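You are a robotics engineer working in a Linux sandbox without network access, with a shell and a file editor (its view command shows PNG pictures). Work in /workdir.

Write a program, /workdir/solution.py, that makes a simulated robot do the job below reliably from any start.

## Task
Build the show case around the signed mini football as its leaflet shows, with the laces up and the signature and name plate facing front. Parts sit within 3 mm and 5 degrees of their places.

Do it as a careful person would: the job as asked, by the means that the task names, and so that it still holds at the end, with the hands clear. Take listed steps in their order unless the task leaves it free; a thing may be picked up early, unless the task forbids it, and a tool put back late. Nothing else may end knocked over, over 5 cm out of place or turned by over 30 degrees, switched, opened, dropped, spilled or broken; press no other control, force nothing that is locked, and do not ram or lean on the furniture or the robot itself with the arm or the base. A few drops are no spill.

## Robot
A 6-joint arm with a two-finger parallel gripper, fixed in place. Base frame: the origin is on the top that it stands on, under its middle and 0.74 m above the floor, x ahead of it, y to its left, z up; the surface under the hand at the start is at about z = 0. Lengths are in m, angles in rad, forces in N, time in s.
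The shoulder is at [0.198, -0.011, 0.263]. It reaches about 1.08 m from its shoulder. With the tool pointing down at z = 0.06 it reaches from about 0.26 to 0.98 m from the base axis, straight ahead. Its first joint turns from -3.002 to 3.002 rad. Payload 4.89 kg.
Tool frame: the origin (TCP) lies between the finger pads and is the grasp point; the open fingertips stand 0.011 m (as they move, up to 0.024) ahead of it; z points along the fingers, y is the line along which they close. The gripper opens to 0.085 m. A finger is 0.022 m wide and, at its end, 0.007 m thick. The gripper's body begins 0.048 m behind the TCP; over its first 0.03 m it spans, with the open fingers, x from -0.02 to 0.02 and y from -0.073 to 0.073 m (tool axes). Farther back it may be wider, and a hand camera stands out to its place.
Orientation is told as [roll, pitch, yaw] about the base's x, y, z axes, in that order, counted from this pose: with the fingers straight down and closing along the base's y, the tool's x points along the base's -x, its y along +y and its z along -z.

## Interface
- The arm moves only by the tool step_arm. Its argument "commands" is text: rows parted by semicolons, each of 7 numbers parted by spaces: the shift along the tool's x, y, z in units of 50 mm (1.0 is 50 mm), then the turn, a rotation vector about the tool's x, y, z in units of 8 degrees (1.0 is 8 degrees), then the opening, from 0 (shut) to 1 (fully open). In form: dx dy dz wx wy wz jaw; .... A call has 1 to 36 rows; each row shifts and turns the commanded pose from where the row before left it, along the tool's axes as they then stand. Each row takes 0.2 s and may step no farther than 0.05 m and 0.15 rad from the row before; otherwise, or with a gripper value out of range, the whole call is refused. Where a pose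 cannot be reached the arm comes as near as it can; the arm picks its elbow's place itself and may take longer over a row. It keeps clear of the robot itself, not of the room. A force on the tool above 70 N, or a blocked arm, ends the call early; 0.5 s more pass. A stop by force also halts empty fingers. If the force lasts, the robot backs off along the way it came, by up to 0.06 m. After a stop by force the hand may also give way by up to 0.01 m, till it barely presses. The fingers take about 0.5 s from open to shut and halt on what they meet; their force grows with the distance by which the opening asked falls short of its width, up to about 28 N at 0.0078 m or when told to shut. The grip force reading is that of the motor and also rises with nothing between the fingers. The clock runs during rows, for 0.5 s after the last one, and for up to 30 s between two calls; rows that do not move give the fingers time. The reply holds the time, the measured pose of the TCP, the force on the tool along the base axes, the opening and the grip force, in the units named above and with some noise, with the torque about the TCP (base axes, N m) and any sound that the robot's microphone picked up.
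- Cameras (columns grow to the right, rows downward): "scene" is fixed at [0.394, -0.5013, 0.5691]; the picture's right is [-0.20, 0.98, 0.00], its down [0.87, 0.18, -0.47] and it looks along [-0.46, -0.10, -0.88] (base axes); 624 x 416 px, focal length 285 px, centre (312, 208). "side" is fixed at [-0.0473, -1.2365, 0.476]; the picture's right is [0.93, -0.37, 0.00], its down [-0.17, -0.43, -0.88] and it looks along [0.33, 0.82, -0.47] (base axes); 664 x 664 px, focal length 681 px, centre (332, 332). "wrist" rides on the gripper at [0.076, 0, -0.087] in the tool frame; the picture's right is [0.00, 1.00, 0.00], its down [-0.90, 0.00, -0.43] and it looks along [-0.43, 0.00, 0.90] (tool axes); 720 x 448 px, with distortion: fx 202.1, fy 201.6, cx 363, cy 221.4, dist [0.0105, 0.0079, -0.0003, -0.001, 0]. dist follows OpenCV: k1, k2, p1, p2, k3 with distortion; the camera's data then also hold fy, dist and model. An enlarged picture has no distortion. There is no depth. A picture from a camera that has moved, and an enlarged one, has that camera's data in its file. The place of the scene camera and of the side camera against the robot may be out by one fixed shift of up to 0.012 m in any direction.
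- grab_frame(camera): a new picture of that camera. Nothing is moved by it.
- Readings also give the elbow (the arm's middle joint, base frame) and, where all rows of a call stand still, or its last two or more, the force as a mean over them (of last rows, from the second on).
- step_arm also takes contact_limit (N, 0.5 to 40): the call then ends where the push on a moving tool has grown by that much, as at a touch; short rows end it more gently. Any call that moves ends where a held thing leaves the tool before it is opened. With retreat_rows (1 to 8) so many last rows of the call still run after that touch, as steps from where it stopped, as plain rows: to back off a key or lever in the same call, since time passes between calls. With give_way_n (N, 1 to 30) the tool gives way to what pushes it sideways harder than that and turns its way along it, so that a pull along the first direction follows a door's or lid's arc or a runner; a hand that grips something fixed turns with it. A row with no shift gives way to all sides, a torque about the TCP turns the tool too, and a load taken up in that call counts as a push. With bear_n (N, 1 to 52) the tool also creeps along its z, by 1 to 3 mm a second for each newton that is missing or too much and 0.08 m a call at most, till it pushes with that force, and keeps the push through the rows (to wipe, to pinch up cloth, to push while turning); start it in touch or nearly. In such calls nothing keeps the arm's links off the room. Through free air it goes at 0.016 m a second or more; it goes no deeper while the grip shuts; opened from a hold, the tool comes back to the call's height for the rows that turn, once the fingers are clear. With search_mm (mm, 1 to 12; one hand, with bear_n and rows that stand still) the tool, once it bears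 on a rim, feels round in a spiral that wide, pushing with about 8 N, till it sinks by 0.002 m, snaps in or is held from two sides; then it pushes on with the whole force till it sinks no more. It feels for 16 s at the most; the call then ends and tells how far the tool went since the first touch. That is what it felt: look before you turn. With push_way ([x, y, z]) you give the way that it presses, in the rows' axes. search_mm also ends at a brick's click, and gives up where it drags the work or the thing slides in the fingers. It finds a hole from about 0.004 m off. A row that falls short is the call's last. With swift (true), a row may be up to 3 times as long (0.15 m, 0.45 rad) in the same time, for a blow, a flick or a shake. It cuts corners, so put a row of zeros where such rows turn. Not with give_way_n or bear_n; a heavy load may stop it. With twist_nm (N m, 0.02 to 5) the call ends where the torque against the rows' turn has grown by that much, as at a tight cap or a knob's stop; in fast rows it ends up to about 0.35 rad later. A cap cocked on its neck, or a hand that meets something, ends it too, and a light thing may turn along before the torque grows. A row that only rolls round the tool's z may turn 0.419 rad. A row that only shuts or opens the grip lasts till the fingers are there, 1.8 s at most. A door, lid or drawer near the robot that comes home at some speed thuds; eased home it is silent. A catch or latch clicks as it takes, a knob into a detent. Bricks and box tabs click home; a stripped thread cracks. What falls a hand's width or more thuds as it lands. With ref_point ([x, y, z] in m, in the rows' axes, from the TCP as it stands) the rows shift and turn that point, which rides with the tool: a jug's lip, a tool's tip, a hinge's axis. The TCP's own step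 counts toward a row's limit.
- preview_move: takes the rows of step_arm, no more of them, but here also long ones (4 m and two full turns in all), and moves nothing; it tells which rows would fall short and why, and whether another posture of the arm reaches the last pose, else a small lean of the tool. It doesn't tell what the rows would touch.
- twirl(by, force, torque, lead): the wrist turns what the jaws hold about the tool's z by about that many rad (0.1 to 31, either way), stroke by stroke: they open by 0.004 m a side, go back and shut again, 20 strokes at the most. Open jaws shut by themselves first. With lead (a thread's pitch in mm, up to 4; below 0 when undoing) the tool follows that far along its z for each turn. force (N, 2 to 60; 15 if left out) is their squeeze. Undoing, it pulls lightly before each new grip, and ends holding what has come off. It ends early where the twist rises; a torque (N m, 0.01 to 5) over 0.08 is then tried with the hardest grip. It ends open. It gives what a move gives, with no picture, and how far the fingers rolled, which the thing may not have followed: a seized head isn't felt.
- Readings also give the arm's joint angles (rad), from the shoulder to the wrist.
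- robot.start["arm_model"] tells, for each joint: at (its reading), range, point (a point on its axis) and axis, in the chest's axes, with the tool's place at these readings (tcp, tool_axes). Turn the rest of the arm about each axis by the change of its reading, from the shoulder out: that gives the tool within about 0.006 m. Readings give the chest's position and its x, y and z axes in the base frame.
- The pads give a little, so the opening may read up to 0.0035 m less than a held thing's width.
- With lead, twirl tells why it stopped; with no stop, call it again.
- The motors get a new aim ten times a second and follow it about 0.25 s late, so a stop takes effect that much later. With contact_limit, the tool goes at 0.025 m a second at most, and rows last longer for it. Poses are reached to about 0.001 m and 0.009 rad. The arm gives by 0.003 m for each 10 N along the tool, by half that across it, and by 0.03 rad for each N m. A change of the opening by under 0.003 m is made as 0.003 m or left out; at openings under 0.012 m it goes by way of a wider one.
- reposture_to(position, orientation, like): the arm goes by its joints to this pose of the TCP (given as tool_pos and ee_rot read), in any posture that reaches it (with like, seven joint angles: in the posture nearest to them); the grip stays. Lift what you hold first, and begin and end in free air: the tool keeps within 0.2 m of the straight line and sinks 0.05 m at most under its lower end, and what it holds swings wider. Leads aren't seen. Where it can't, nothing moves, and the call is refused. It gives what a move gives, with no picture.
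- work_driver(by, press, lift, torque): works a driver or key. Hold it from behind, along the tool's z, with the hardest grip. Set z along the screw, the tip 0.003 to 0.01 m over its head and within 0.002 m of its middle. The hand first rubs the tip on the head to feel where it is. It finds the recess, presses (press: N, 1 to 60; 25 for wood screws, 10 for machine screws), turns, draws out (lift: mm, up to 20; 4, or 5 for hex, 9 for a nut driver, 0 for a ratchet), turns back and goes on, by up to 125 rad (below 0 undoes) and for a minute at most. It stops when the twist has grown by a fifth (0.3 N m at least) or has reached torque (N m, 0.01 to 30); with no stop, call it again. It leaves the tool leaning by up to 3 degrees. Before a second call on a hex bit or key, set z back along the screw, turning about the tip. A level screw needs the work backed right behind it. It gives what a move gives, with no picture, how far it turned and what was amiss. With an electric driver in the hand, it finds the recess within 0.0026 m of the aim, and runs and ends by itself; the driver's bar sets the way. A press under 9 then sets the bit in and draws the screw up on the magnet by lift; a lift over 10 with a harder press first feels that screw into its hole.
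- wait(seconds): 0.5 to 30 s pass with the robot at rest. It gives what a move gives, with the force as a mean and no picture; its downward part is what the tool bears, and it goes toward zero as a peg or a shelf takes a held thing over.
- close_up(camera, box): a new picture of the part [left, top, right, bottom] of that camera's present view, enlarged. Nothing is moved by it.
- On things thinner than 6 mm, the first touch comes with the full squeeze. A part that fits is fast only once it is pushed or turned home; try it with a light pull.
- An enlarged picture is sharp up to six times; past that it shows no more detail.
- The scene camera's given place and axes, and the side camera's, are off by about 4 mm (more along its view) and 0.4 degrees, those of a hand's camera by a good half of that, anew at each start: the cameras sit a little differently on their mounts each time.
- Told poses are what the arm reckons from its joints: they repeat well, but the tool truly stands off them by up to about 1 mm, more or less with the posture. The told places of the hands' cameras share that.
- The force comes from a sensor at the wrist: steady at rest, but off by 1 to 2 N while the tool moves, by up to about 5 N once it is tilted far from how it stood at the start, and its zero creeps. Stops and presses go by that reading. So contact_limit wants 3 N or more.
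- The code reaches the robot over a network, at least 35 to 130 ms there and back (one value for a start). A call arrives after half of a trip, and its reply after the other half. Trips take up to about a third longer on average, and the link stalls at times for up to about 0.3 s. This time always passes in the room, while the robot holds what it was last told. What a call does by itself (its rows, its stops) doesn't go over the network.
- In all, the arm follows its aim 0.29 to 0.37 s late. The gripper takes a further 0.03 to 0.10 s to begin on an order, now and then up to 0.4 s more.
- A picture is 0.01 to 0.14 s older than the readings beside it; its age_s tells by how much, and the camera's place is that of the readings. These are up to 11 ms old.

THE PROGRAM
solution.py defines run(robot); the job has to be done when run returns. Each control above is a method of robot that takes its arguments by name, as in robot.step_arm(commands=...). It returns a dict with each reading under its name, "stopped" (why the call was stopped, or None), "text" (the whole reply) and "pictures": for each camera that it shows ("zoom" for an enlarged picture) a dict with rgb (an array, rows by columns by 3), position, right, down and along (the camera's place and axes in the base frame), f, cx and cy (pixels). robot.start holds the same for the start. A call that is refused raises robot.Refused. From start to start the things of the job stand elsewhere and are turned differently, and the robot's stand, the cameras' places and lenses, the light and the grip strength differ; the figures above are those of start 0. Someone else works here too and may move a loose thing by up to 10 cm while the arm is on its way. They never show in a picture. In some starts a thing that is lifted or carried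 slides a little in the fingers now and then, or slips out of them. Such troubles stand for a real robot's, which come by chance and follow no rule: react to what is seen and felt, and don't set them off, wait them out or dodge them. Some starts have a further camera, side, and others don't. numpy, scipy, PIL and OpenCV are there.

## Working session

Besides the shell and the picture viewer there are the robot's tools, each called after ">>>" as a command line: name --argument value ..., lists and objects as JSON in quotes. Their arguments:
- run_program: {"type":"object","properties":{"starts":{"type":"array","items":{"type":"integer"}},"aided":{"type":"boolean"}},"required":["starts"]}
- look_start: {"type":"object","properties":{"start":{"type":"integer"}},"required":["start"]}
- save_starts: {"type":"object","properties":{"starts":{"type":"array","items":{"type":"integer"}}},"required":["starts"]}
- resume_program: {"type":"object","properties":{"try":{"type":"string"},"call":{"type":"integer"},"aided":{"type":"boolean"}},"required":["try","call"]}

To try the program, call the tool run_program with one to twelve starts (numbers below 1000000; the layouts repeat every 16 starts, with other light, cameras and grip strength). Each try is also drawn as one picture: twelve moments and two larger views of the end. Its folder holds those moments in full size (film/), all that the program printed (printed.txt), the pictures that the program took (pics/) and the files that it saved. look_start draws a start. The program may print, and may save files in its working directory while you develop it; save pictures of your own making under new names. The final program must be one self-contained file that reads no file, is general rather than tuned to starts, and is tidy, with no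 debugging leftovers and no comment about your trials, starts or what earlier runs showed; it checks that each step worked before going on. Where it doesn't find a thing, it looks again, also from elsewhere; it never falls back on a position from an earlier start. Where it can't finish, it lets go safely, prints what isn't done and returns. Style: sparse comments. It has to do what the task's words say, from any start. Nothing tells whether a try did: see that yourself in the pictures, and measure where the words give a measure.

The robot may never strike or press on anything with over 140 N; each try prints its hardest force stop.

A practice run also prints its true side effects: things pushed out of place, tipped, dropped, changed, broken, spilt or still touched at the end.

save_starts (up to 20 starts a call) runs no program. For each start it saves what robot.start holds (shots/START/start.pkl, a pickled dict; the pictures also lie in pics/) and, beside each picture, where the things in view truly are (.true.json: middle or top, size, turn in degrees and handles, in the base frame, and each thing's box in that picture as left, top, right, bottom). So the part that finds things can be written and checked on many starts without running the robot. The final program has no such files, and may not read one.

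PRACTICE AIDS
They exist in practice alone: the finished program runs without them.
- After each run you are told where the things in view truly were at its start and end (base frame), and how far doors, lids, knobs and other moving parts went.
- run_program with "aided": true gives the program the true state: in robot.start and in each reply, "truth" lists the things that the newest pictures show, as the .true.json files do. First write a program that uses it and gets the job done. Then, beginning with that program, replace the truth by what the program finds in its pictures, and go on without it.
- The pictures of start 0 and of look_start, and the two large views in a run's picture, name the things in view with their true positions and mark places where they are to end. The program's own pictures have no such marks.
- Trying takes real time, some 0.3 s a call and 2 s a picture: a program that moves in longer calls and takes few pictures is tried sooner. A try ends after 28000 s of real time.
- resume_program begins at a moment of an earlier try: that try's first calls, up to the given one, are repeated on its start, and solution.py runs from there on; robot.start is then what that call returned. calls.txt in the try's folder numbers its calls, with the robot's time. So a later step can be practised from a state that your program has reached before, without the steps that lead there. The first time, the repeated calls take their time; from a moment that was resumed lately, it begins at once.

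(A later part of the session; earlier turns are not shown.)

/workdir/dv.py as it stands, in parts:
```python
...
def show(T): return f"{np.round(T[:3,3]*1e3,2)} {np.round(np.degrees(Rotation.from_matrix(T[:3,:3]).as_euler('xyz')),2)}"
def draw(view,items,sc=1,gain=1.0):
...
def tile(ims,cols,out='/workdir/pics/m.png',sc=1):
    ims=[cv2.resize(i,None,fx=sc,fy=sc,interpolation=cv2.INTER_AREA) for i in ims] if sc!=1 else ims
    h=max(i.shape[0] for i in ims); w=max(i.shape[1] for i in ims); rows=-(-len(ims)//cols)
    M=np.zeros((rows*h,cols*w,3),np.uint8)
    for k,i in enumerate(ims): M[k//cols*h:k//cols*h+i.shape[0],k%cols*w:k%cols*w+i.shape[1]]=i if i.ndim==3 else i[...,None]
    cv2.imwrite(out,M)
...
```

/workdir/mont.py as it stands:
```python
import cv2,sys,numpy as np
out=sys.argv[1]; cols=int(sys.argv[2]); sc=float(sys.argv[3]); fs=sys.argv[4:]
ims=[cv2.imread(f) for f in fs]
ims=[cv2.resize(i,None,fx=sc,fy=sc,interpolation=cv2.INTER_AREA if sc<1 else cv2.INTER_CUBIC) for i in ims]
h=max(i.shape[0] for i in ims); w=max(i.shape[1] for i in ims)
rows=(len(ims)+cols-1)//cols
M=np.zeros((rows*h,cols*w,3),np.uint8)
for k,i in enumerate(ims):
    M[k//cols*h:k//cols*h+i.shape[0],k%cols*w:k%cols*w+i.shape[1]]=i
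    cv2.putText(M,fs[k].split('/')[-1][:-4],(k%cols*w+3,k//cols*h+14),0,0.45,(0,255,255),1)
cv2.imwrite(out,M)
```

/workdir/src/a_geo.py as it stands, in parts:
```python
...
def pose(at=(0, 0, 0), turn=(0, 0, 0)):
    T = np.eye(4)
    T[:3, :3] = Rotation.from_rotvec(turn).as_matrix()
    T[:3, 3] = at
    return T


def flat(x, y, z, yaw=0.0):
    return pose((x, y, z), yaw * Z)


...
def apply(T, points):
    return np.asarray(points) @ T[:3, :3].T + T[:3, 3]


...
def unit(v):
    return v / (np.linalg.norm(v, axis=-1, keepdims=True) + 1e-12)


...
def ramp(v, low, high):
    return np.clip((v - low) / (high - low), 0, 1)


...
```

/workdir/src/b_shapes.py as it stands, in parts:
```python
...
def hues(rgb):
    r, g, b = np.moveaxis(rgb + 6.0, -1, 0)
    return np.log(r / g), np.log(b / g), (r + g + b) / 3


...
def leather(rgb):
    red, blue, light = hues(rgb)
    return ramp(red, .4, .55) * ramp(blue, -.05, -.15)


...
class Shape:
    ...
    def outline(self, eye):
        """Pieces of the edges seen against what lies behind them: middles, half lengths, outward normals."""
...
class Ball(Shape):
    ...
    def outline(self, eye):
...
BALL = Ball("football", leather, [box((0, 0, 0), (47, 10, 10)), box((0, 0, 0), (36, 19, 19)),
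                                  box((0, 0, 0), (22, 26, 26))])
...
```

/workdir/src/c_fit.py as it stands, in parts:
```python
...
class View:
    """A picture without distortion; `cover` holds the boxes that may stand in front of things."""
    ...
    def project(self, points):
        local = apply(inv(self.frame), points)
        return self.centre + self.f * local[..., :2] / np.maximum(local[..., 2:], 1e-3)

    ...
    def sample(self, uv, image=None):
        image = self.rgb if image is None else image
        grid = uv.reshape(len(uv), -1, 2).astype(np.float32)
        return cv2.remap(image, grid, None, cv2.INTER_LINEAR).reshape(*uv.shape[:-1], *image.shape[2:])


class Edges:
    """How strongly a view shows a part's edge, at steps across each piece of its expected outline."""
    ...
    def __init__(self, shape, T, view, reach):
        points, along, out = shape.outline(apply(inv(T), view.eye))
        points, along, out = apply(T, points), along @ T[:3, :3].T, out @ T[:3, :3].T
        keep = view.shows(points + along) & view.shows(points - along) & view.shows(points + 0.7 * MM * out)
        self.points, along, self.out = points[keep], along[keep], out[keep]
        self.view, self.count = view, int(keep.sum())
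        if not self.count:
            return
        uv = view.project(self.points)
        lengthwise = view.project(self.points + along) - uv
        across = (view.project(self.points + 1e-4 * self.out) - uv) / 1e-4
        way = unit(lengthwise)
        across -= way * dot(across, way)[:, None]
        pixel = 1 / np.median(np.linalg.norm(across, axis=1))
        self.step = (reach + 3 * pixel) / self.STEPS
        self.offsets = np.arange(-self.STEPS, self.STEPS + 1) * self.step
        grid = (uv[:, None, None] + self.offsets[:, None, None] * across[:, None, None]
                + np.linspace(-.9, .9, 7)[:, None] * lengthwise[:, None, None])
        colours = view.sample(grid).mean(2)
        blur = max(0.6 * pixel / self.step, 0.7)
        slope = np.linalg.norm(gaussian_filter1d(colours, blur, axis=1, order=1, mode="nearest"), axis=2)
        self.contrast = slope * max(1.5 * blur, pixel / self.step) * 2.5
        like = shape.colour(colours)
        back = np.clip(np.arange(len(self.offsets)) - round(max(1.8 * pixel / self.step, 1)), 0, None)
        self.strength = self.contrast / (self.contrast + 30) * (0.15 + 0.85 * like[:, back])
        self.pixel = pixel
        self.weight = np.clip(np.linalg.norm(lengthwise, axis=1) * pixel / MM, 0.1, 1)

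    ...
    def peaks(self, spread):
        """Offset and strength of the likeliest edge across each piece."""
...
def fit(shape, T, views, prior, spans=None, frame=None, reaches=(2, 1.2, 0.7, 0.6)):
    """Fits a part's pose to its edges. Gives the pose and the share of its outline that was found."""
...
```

View /workdir/pics/m.png

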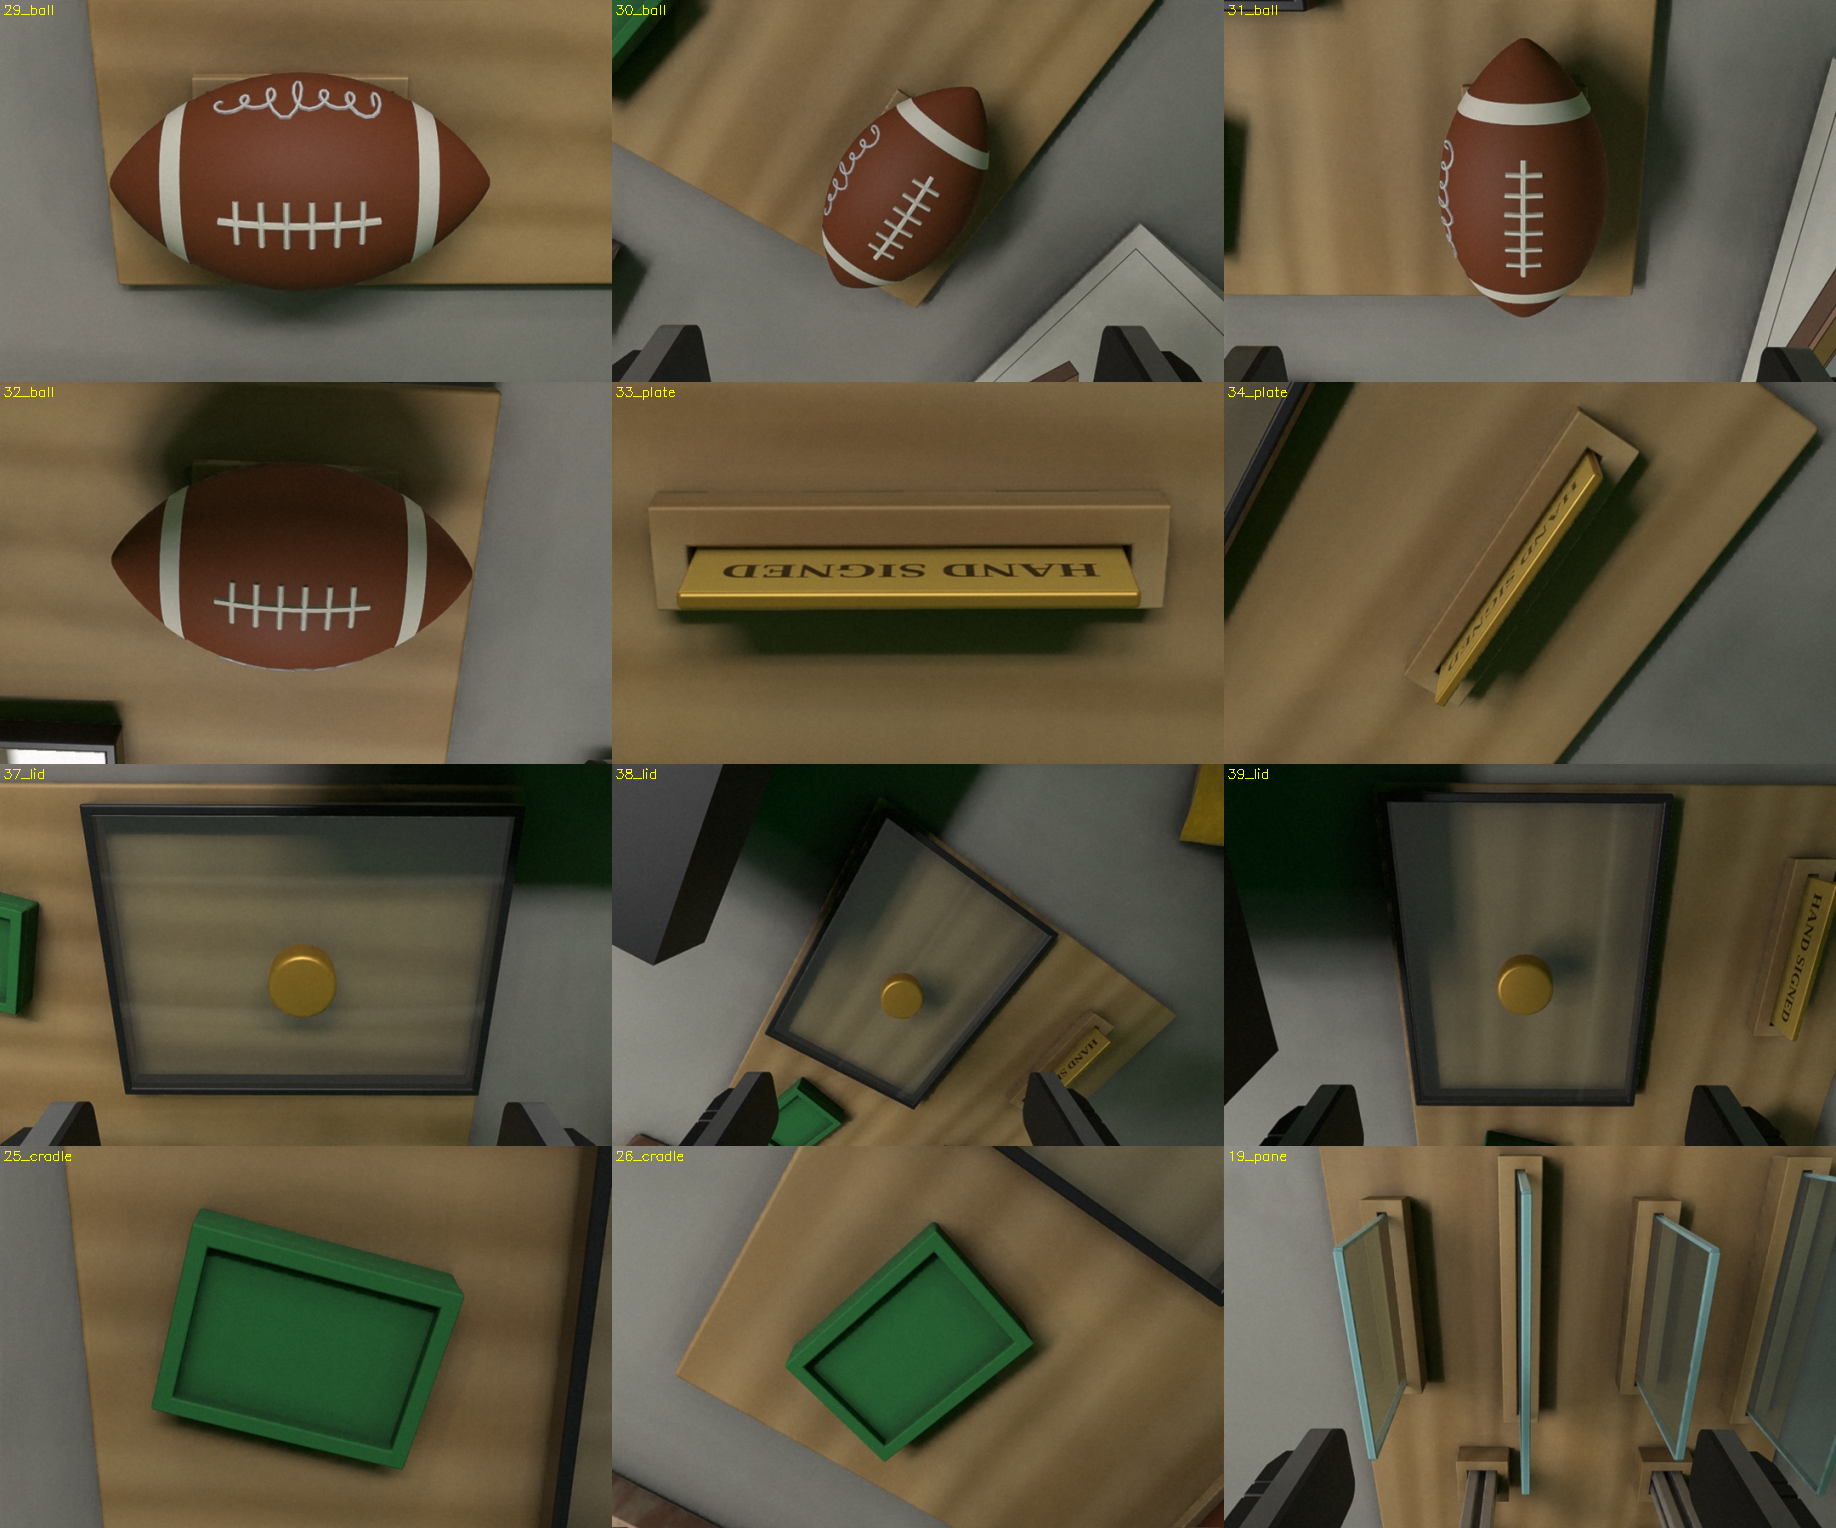

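```bash
cd /workdir && cat > t2.py <<'EOF'
from dv import *
from scipy.optimize import least_squares
L=pickle.load(open('runs/004_start0/log.pkl','rb'))
D=pose(np.array([1.22,-.17,1.44])*1e-3,np.array([-2.19,.21,-.27])*1e-3)
V=[View(l['pic'],np.array([1.05,1.05,1.1]),D) for l in L]
r=np.radians
T=flat(.367,-.329,.035,r(-90))
# silhouette rays
rays=[]
for k in (29,30,31,32):
    v=V[k]; red,blue,light=hues(cv2.GaussianBlur(v.rgb,(0,0),.8))
    m=(red>.55).astype(np.uint8)
    n,lab,st,_=cv2.connectedComponentsWithStats(m)
    m=np.isin(lab,[i for i in range(1,n) if st[i,4]>800]).astype(np.uint8)
    pts=cv2.convexHull(np.argwhere(m)[:,::-1].astype(np.int32))[:,0]
    c=pts.mean(0); pts=pts+.5*unit(pts-c)
    d=np.c_[(pts-v.centre)/v.f,np.ones(len(pts))]@v.frame[:3,:3].T
    rays+= [(v.eye,x) for x in unit(d)]
E=np.array([a for a,b in rays]);Dd=np.array([b for a,b in rays])
xs=np.linspace(-47,47,377)*MM
def res(p,prof):
    Tt=T@pose(p[:3]*MM,[0,0,p[3]*.01]); e=apply(inv(Tt),E); d=Dd@Tt[:3,:3]
    rr=prof(xs/MM,p[4:])*MM
    t=np.linspace(.08,.22,560)
    P=e[:,None]+t[None,:,None]*d[:,None]
    rho=np.hypot(P[...,1],P[...,2]); R=np.interp(P[...,0],xs,rr); S=np.interp(P[...,0],xs,np.clip(np.gradient(rr,xs),-3,3))
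    f=(rho-R)/np.sqrt(1+S**2)+np.maximum(np.abs(P[...,0])-.047,0)
    return f.min(1)/MM
for name,prof,p0 in [('pow',lambda x,q:q[0]*np.maximum(1-(np.abs(x)/47)**q[1],0)**q[2],[26,2,.7]),('pow2',lambda x,q:q[0]*np.maximum(1-(np.abs(x)/47)**2,0)**q[1],[26,.7]),('arc',lambda x,q:np.sqrt(q[1]**2-x**2)-q[1]+q[0],[26,58])]:
    s=least_squares(res,np.r_[0,0,0,0,p0],args=(prof,),loss='soft_l1',f_scale=.2,diff_step=None,x_scale=1.0)
    print(name,s.x,np.std(s.fun),np.median(np.abs(s.fun)))
EOF
python3 t2.py; ls runs/002_start0/pics runs/003_start9/pics | head -40
```

```text
pow [ 0.32 -2.42  0.04 -1.38 24.31  2.16  0.95] 1.4156285997969054 0.2713455544565998
pow2 [ 0.38 -2.4  -0.03 -1.34 24.5   0.9 ] 1.4183251588660608 0.32704245713684643
arc [ 0.2  -2.27 -0.12 -2.02 24.33 56.6 ] 1.4585072906740861 0.20844563568537325
runs/002_start0/pics:
000_scene.json
000_scene.png
000_side.json
000_side.png
000_wrist.json
000_wrist.png
002_wrist.json
002_wrist.png
004_wrist.json
004_wrist.png
005_zoom.json
005_zoom.png
006_zoom.json
006_zoom.png
007_zoom.json
007_zoom.png
008_zoom.json
008_zoom.png
009_zoom.json
009_zoom.png
012_wrist.json
012_wrist.png
013_zoom.json
013_zoom.png
015_wrist.json
015_wrist.png
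016_zoom.json
016_zoom.png
018_wrist.json
018_wrist.png
019_zoom.json
019_zoom.png
022_wrist.json
022_wrist.png
023_zoom.json
023_zoom.png
025_wrist.json
025_wrist.png
026_zoom.json
```

```bash
cd /workdir && cat > t3.py <<'EOF'
from dv import *
L=pickle.load(open('runs/004_start0/log.pkl','rb'))
D=pose(np.array([1.22,-.17,1.44])*1e-3,np.array([-2.19,.21,-.27])*1e-3)
V=[View(l['pic'],np.array([1.05,1.05,1.1]),D) for l in L]
r=np.radians
T=flat(.367,-.329,.035,r(-90))
ims=[]
for Rr in (55.48,):
  Ball.radius=staticmethod(lambda x: np.sqrt((Rr*MM)**2-x**2)-Rr*MM+26*MM)
  for k in (29,30,31,32):
    v=V[k]; im=np.clip(255*(v.rgb/255)**.6,0,255).astype(np.uint8)[...,::-1].copy()
    p,_,_=BALL.outline(apply(inv(T),v.eye))
    for q in v.project(apply(T,p)): cv2.circle(im,tuple(np.rint(q*16).astype(int)),20,(0,255,0),-1,cv2.LINE_AA,4)
    ims.append(im)
tile(ims,2,sc=1)
EOF
python3 t3.py
```

```text
(no output)
```

View /workdir/pics/m.png

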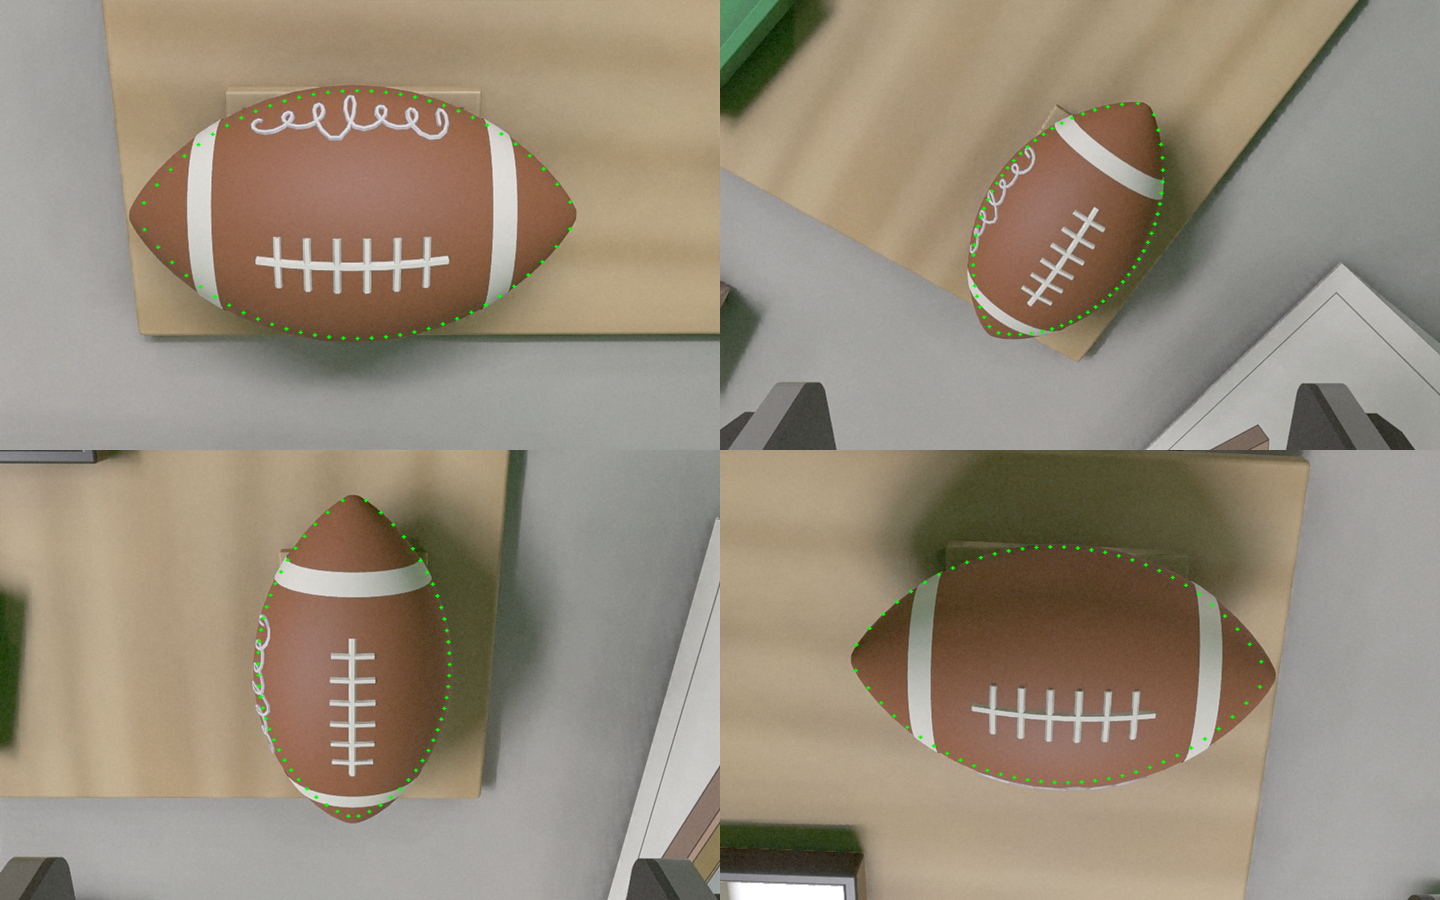

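```bash
cd /workdir && cat > t3.py <<'EOF'
from dv import *
L=pickle.load(open('runs/004_start0/log.pkl','rb'))
D=pose(np.array([1.22,-.17,1.44])*1e-3,np.array([-2.19,.21,-.27])*1e-3)
V=[View(l['pic'],np.array([1.05,1.05,1.1]),D) for l in L]
r=np.radians
T0=flat(.367,-.329,.035,r(-90))
for R in (26,26.3):
 for Lh in (47,47.5):
  for b in (.7,.75,.8,.85,.9):
    Ball.radius=staticmethod(lambda x: R*MM*(1-(x/(Lh*MM))**2)**b)
    T,s=fit(BALL,T0,[V[k] for k in (29,30,31,32)],[.01,.01,.003,1e-4,.01,.1])
    o=np.hstack([Edges(BALL,T,V[k],.0012).peaks(.001)[0] for k in (29,30,31,32)])/MM
    print(R,Lh,b,show(T),round(s,2),round(np.median(o),2),round(np.median(np.abs(o)),2))
EOF
python3 t3.py; python3 mont.py pics/m.png 2 1 runs/002_start0/pics/00[5-8]_zoom.png
```

```text
26 47 0.7 [ 365.94 -330.     35.12] [ -0.     0.13 -90.96] 0.32 -0.02 0.29
26 47 0.75 [ 365.86 -329.47   35.26] [  0.    -0.09 -91.18] 0.38 0.02 0.19
26 47 0.8 [ 365.66 -329.06   35.4 ] [  0.01  -0.55 -91.66] 0.39 0.01 0.24
26 47 0.85 [ 365.46 -328.92   35.69] [  0.01  -0.56 -91.75] 0.33 0.02 0.37
26 47 0.9 [ 365.38 -328.72   35.97] [  0.    -0.4  -91.51] 0.21 0.02 0.48
26 47.5 0.7 [ 365.86 -330.5    34.98] [  0.     0.16 -91.16] 0.3 -0.01 0.31
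26 47.5 0.75 [ 365.87 -329.86   35.1 ] [ -0.     0.37 -91.02] 0.34 0.01 0.24
26 47.5 0.8 [ 365.77 -329.43   35.3 ] [  0.    -0.14 -91.17] 0.39 0.01 0.23
26 47.5 0.85 [ 365.57 -329.14   35.5 ] [  0.01  -0.51 -91.49] 0.38 -0.0 0.3
26 47.5 0.9 [ 365.35 -328.99   35.77] [  0.01  -0.47 -91.88] 0.29 -0.03 0.43
26.3 47 0.7 [ 366.32 -330.1    35.14] [ -0.     0.22 -90.2 ] 0.37 -0.03 0.32
26.3 47 0.75 [ 366.13 -329.53   35.28] [  0.    -0.23 -90.94] 0.4 -0.01 0.22
26.3 47 0.8 [ 365.91 -329.2    35.42] [  0.01  -0.57 -91.31] 0.38 -0.01 0.25
26.3 47 0.85 [ 365.79 -328.91   35.49] [  0.    -0.4  -91.22] 0.29 0.02 0.4
26.3 47 0.9 [ 365.98 -328.43   35.2 ] [  0.    -0.12 -90.43] 0.26 0.04 0.49
26.3 47.5 0.7 [ 366.16 -330.47   34.83] [ -0.     0.35 -90.93] 0.31 -0.07 0.37
26.3 47.5 0.75 [ 366.2  -330.2    35.17] [  0.     0.3  -89.97] 0.38 0.0 0.28
26.3 47.5 0.8 [ 366.04 -329.54   35.31] [  0.    -0.32 -90.84] 0.4 0.01 0.22
26.3 47.5 0.85 [ 365.82 -329.25   35.51] [  0.01  -0.54 -91.23] 0.37 -0.02 0.32
26.3 47.5 0.9 [ 365.64 -329.1    36.  ] [  0.01  -0.54 -91.49] 0.25 0.03 0.41
```

View /workdir/pics/m.png

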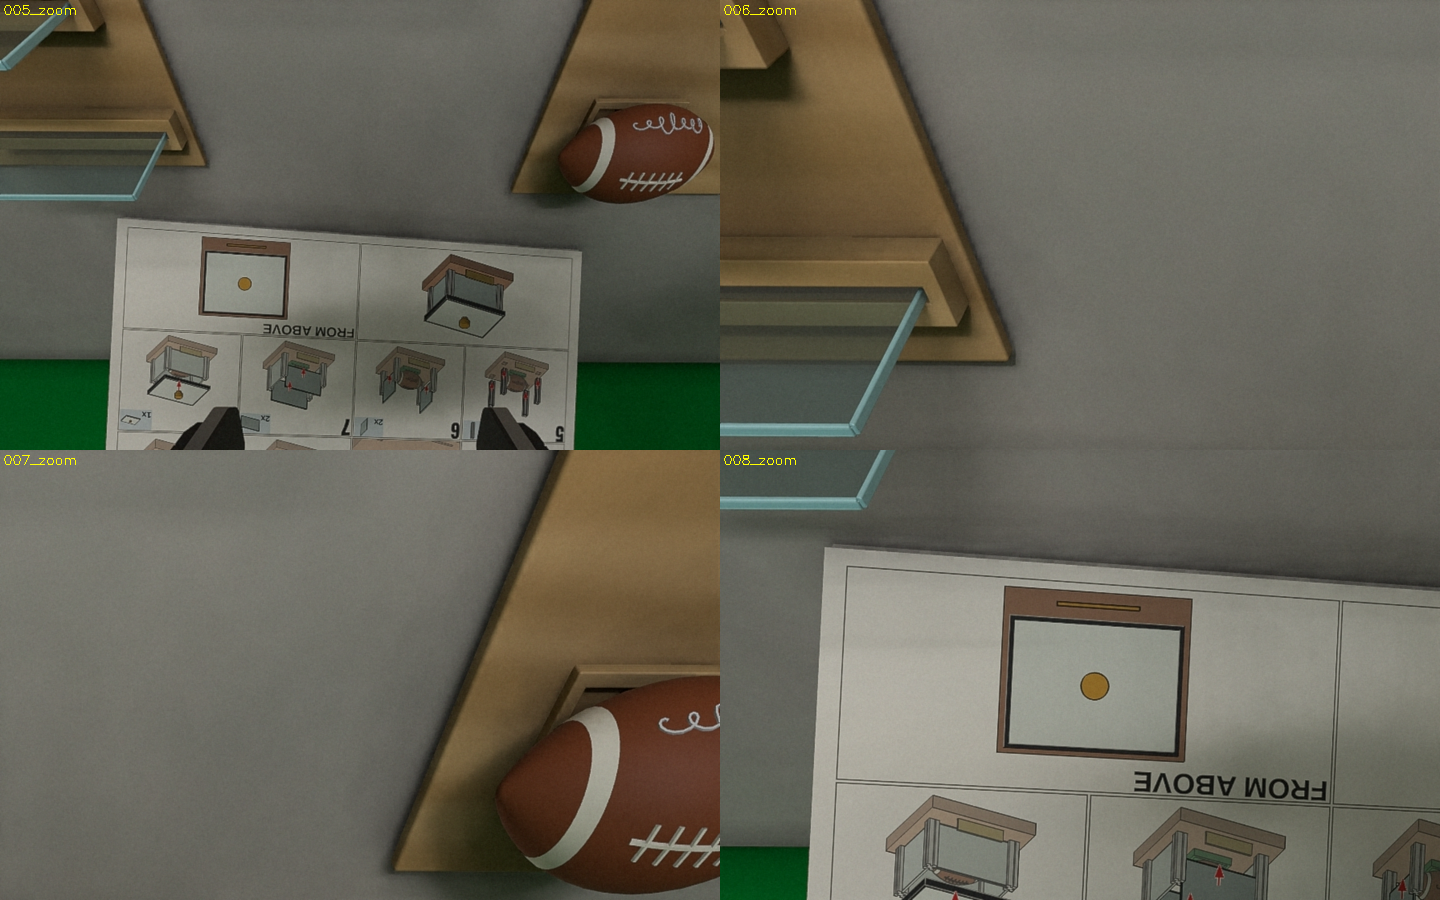

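```bash
cd /workdir && cat > t3.py <<'EOF'
from dv import *
L=pickle.load(open('runs/004_start0/log.pkl','rb'))
D=pose(np.array([1.22,-.17,1.44])*1e-3,np.array([-2.19,.21,-.27])*1e-3)
V=[View(l['pic'],np.array([1.05,1.05,1.1]),D) for l in L]
r=np.radians
T0=flat(.367,-.329,.035,r(-90))
Ball.radius=staticmethod(lambda x: 26*MM*(1-(x/(47*MM))**2)**.8)
ims=[]
for k in (29,30,31,32):
    T,s=fit(BALL,T0,[V[k]],[.01,.01,.003,1e-4,.01,.1]); print(show(T),s)
    ims.append(draw(V[k],[(BALL,T)],gain=1.3))
    e=Edges(BALL,T,V[k],.001); print(np.round(e.peaks(.001)[0]/MM,1)); print(np.round(e.peaks(.001)[1],2))
    p=V[k].project(e.points-.001*e.out); c=V[k].sample(p[None])[0]; print(np.round(np.array(hues(c)).T[::6],2))
tile(ims,2)
EOF
python3 t3.py
```

```text
[ 365.62 -329.23   35.74] [ -0.     0.01 -91.27] 0.5018095039479109
[-0.   0.2  0.3 -0.1  0.7  0.9 -0.9 -0.4 -1.3 -1.1  0.1 -0.6 -0.3 -0.  -0.8 -0.6 -0.2 -0.1  0.4 -0.3 -0.7  0.2  0.2 -0.4  0.1 -0.8  0.7 -0.6 -0.6  0.5  0.9 -0.   0.   0.1  0.1  0.1  0.3 -1.3  0.
  0.1 -0.  -0.  -0.  -0.1 -0.1 -0.1 -0.  -0.  -0.  -0.1 -0.   0.   0.   0.   0.1  0.1  0.3  0.2  0.   0.   0.   0. ]
[0.65 0.33 0.33 0.16 0.11 0.09 0.12 0.09 0.14 0.1  0.08 0.11 0.11 0.1  0.12 0.14 0.1  0.11 0.1  0.11 0.1  0.11 0.14 0.12 0.18 0.07 0.1  0.15 0.17 0.19 0.19 0.81 0.79 0.72 0.67 0.67 0.13 0.44 0.69
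 0.44 0.69 0.62 0.76 0.74 0.76 0.66 0.67 0.68 0.63 0.8  0.72 0.81 0.6  0.7  0.58 0.54 0.13 0.12 0.67 0.73 0.79 0.8 ]
[[  0.55  -0.62  48.62]
 [  0.47  -0.44  42.89]
 [  0.51  -0.52  40.22]
 [  0.53  -0.44  46.34]
 [  0.54  -0.48  49.83]
 [  0.55  -0.49  59.46]
 [  0.04  -0.04 181.21]
 [  0.58  -0.45  63.71]
 [  0.58  -0.41  67.06]
 [  0.56  -0.41  67.83]
 [  0.56  -0.42  66.29]]
[ 365.58 -329.01   36.43] [  0.    -0.07 -91.07] 0.38714523146369656
[-0.  -1.  -0.7 -0.1 -1.4  1.1  1.2  0.2  0.2 -1.8 -0.1  0.1  0.4 -0.2 -0.4 -1.  -0.9 -1.2 -0.1 -1.   0.3 -0.1  0.3 -0.2 -0.4  0.8 -1.1  0.3  1.6  1.5  1.2 -0.1  0.   0.   0.1  0.   0.3  0.3  0.
  0.   0.  -0.  -0.  -0.  -0.  -0.1 -0.1 -0.4 -0.   0.   0.  -0.  -0.7 -0.9 -0.4  0.2 -0.3  0.2 -0.5 -0.   0.   0.1]
[0.35 0.18 0.12 0.07 0.11 0.12 0.12 0.03 0.04 0.06 0.04 0.05 0.03 0.06 0.07 0.09 0.09 0.1  0.09 0.17 0.09 0.13 0.1  0.12 0.18 0.11 0.4  0.12 0.27 0.32 0.4  0.79 0.71 0.69 0.71 0.72 0.13 0.12 0.67
 0.79 0.69 0.32 0.71 0.7  0.68 0.69 0.72 0.11 0.41 0.55 0.13 0.57 0.12 0.35 0.11 0.53 0.67 0.13 0.13 0.74 0.69 0.56]
[[  0.49  -0.75  32.83]
 [ -0.1   -0.24  77.75]
 [  0.41  -0.6   29.93]
 [  0.46  -0.52  36.53]
 [  0.54  -0.49  43.73]
 [  0.58  -0.43  56.31]
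 [  0.04  -0.04 169.14]
 [  0.59  -0.41  62.28]
 [  0.38  -0.2   73.57]
 [  0.18  -0.06 118.88]
 [  0.56  -0.46  62.98]]
[ 365.99 -328.79   37.24] [  0.    -0.08 -90.92] 0.31872683990916006
[ 0.   0.2  0.4  0.2  0.8  1.1  1.2  1.1  1.2  1.3  1.3  0.7 -0.4 -0.3  0.3 -0.1 -0.3  1.2 -0.2 -0.1  1.3 -0.1 -0.8 -1.1  1.6  0.8 -0.8  0.4 -1.1 -0.   0.8 -0.1  0.   0.   0.   0.   0.3  0.3  0.
  0.   0.   0.2  0.  -0.2 -0.1 -0.1  0.   0.4  0.  -0.8 -0.6 -1.  -0.8 -0.3 -0.   0.2 -0.3  0.2 -0.4 -0.   0.   0.1]
[0.25 0.12 0.09 0.04 0.08 0.11 0.12 0.04 0.06 0.06 0.05 0.05 0.05 0.05 0.09 0.05 0.07 0.06 0.07 0.12 0.05 0.04 0.06 0.1  0.1  0.11 0.11 0.12 0.12 0.13 0.15 0.73 0.75 0.73 0.75 0.67 0.12 0.13 0.51
 0.73 0.64 0.12 0.62 0.12 0.62 0.12 0.46 0.12 0.45 0.66 0.13 0.42 0.77 0.26 0.69 0.59 0.34 0.13 0.13 0.47 0.56 0.44]
[[  0.47  -0.78  29.43]
 [ -0.17  -0.35  71.13]
 [  0.38  -0.65  33.93]
 [  0.46  -0.5   35.37]
 [  0.46  -0.46  43.9 ]
 [  0.51  -0.39  60.95]
 [  0.05  -0.04 188.12]
 [  0.56  -0.44  72.8 ]
 [  0.55  -0.31  76.68]
 [  0.57  -0.39  73.08]
 [  0.55  -0.51  61.99]]
[ 366.49 -330.7    36.82] [  0.     0.01 -88.62] 0.46974479973394834
[ 0.6 -0.8  0.7  0.6  0.3 -1.3  1.1 -0.5  0.1 -0.7  0.6  0.5 -0.   0.2 -0.4  0.1  0.6 -0.1 -0.2 -0.4  0.8  1.2 -0.6 -0.1  0.7  1.   0.2  0.5  0.3  0.1 -0.1  0.   0.  -0.  -0.   0.2  0.3  0.   0.1
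  0.   0.1  0.   0.  -0.  -0.  -0.1 -0.2 -0.3 -0.  -0.   0.  -0.   0.1  0.1  0.  -0.9  0.3  0.1  0.1  0.1  0.  -0.1]
[0.14 0.07 0.03 0.02 0.07 0.06 0.06 0.03 0.04 0.04 0.05 0.05 0.07 0.07 0.07 0.08 0.08 0.07 0.05 0.07 0.04 0.05 0.07 0.1  0.09 0.12 0.08 0.2  0.29 0.31 0.28 0.74 0.79 0.75 0.66 0.12 0.13 0.59 0.68
 0.73 0.56 0.53 0.65 0.55 0.58 0.51 0.53 0.61 0.55 0.64 0.6  0.65 0.62 0.66 0.62 0.41 0.13 0.25 0.74 0.66 0.62 0.69]
[[  0.49  -0.65  37.78]
 [  0.41  -0.57  31.88]
 [  0.45  -0.51  33.98]
 [  0.48  -0.49  34.41]
 [  0.48  -0.41  39.79]
 [  0.47  -0.46  37.02]
 [  0.02  -0.04 188.22]
 [  0.56  -0.33  72.89]
 [  0.53  -0.32  75.05]
 [  0.55  -0.35  69.18]
 [  0.56  -0.47  57.31]]
```

View /workdir/pics/m.png

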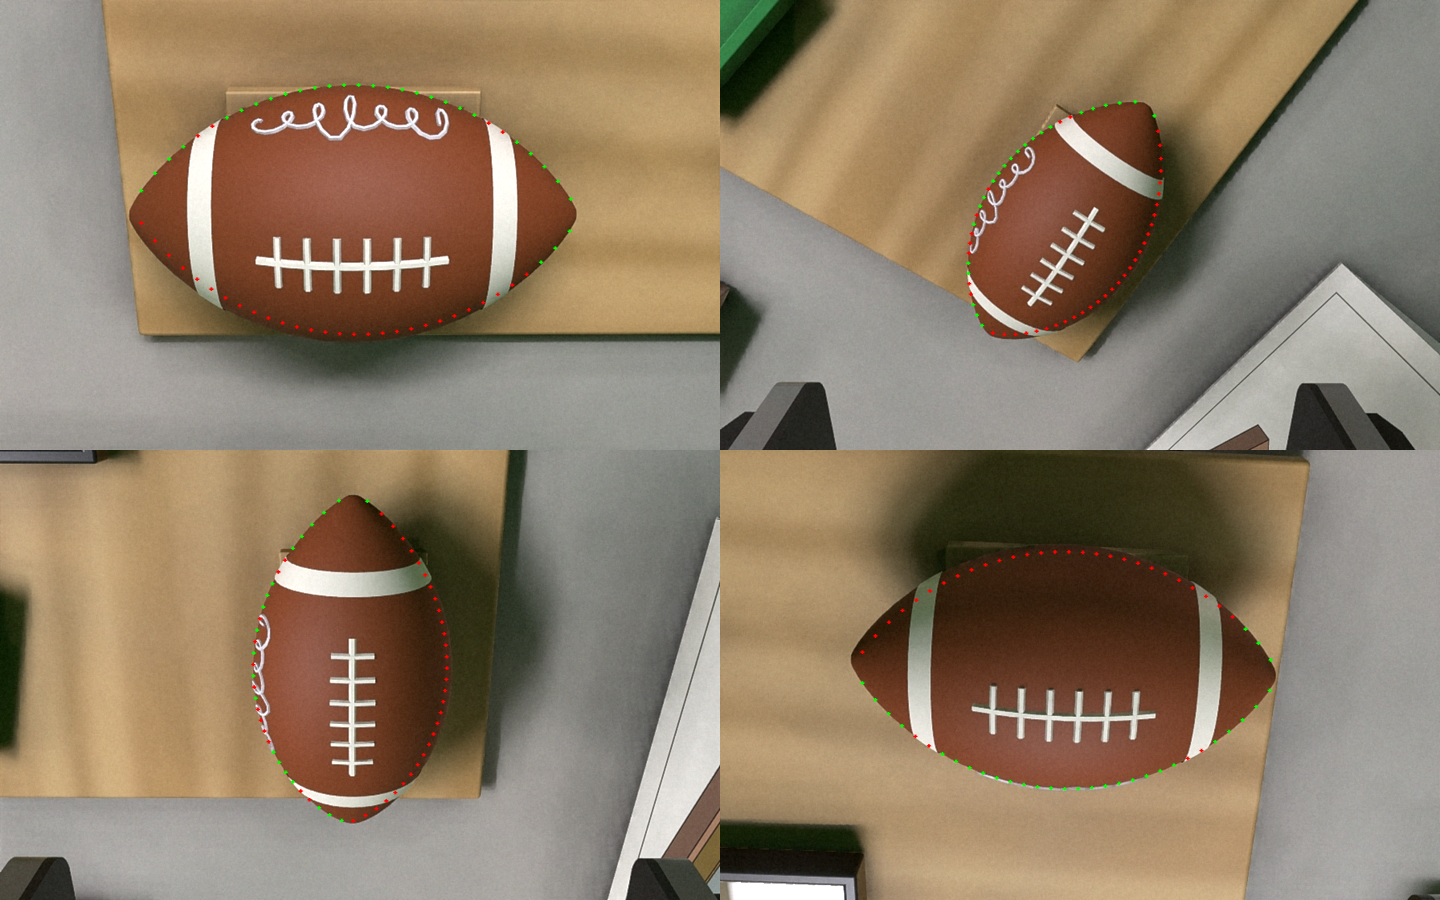

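```bash
cd /workdir && python3 - <<'EOF'
s=open('src/c_fit.py').read()
s=s.replace("""        self.strength = self.contrast / (self.contrast + 30) * (0.15 + 0.85 * like[:, back])""",
"""        faint = 5 + 0.25 * colours.mean(2)
        self.strength = self.contrast / (self.contrast + faint) * (0.15 + 0.85 * like[:, back])""")
open('src/c_fit.py','w').write(s)
s=open('src/b_shapes.py').read()
s=s.replace("return ramp(red, .4, .55) * ramp(blue, -.05, -.15)","return ramp(red, .28, .42) * ramp(blue, -.05, -.15)")
open('src/b_shapes.py','w').write(s)
EOF
cat > t3.py <<'EOF'
from dv import *
L=pickle.load(open('runs/004_start0/log.pkl','rb'))
D=pose(np.array([1.22,-.17,1.44])*1e-3,np.array([-2.19,.21,-.27])*1e-3)
V=[View(l['pic'],np.array([1.05,1.05,1.1]),D) for l in L]
r=np.radians
T0=flat(.367,-.329,.035,r(-90))
for R in (26.5,27,27.5):
 for Lh in (47,47.5,48):
  for b in (.7,.75,.8,.85):
    Ball.radius=staticmethod(lambda x: R*MM*(1-(x/(Lh*MM))**2)**b)
    T,s=fit(BALL,T0,[V[k] for k in (29,30,31,32)],[.01,.01,.003,1e-4,.01,.1])
    o=np.hstack([Edges(BALL,T,V[k],.0012).peaks(.001)[0] for k in (29,30,31,32)])/MM
    print(R,Lh,b,show(T),round(s,2),round(np.median(o),2),round(np.median(np.abs(o)),2))
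EOF
python3 t3.py
```

```text
26.5 47 0.7 [ 366.48 -330.1    35.08] [ -0.     0.3  -90.05] 0.63 -0.05 0.22
26.5 47 0.75 [ 366.32 -330.31   35.29] [  0.    -0.02 -89.26] 0.62 0.01 0.15
26.5 47 0.8 [ 366.13 -330.03   35.54] [ -0.    -0.9  -89.51] 0.57 0.1 0.26
26.5 47 0.85 [ 366.15 -328.73   35.19] [ -0.    -0.16 -90.82] 0.51 0.14 0.32
26.5 47.5 0.7 [ 366.47 -330.43   34.53] [ -0.     0.92 -90.28] 0.53 -0.14 0.27
26.5 47.5 0.75 [ 366.44 -330.05   35.23] [  0.     0.25 -89.99] 0.63 0.04 0.19
26.5 47.5 0.8 [ 366.22 -330.21   35.34] [  0.    -0.26 -89.42] 0.61 0.03 0.2
26.5 47.5 0.85 [ 366.   -329.33   35.56] [  0.    -0.7  -91.01] 0.56 0.03 0.3
26.5 48 0.7 [ 366.54 -330.71   34.61] [ -0.     0.61 -89.58] 0.42 -0.22 0.37
26.5 48 0.75 [ 366.38 -330.23   34.91] [ -0.     0.8  -90.12] 0.58 -0.07 0.23
26.5 48 0.8 [ 366.33 -329.95   35.29] [  0.    -0.04 -90.06] 0.62 0.06 0.24
26.5 48 0.85 [ 366.13 -329.97   35.42] [ -0.    -0.44 -89.86] 0.58 0.06 0.25
27 47 0.7 [ 366.78 -330.11   34.75] [ -0.     0.51 -90.33] 0.54 -0.21 0.23
27 47 0.75 [ 366.74 -329.93   35.21] [ -0.    -0.42 -90.02] 0.63 -0.04 0.14
27 47 0.8 [ 366.61 -330.16   35.25] [  0.    -0.23 -88.65] 0.57 -0.0 0.23
27 47 0.85 [ 366.64 -330.01   35.45] [  0.01  -0.41 -87.71] 0.53 0.04 0.31
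27 47.5 0.7 [ 366.73 -330.52   34.28] [ -0.     1.13 -90.37] 0.46 -0.28 0.3
27 47.5 0.75 [ 366.73 -330.09   34.92] [ -0.     0.26 -90.09] 0.63 -0.12 0.13
27 47.5 0.8 [ 366.67 -329.86   35.37] [ -0.    -0.61 -89.99] 0.64 0.01 0.19
27 47.5 0.85 [ 366.6  -330.11   35.32] [  0.    -0.17 -88.44] 0.54 0.03 0.29
27 48 0.7 [ 366.78 -329.92   34.79] [ -0.     0.31 -92.41] 0.44 -0.34 0.39
27 48 0.75 [ 366.7  -330.47   34.46] [ -0.     1.31 -90.03] 0.58 -0.17 0.22
27 48 0.8 [ 366.7  -330.05   35.07] [  0.     0.14 -89.92] 0.66 -0.06 0.13
27 48 0.85 [ 366.59 -329.94   35.4 ] [ -0.    -0.54 -89.78] 0.61 0.03 0.24
27.5 47 0.7 [ 367.41 -329.24   35.04] [  0.    -0.31 -91.52] 0.42 -0.16 0.31
27.5 47 0.75 [ 367.14 -329.95   35.04] [  0.    -0.41 -89.98] 0.43 -0.25 0.35
27.5 47 0.8 [ 367.12 -329.58   35.43] [ -0.    -0.53 -89.42] 0.42 -0.1 0.34
27.5 47 0.85 [ 367.06 -329.11   36.28] [ -0.01  -1.26 -89.26] 0.38 -0.08 0.46
27.5 47.5 0.7 [ 367.51 -329.12   34.94] [ -0.    -0.01 -92.06] 0.4 -0.18 0.31
27.5 47.5 0.75 [ 367.28 -329.47   35.08] [  0.    -0.46 -91.01] 0.46 -0.15 0.25
27.5 47.5 0.8 [ 367.01 -329.91   35.03] [ -0.    -0.19 -89.76] 0.46 -0.18 0.29
27.5 47.5 0.85 [ 367.09 -329.47   35.66] [ -0.    -0.71 -89.32] 0.39 -0.04 0.43
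27.5 48 0.7 [ 367.45 -329.22   34.78] [  0.     0.19 -92.94] 0.34 -0.2 0.39
27.5 48 0.75 [ 367.39 -329.3    34.99] [ -0.     0.   -91.56] 0.44 -0.19 0.26
27.5 48 0.8 [ 367.13 -329.68   35.  ] [  0.    -0.31 -90.56] 0.46 -0.23 0.31
27.5 48 0.85 [ 366.94 -329.89   35.17] [ -0.    -0.22 -89.74] 0.47 -0.14 0.3
```

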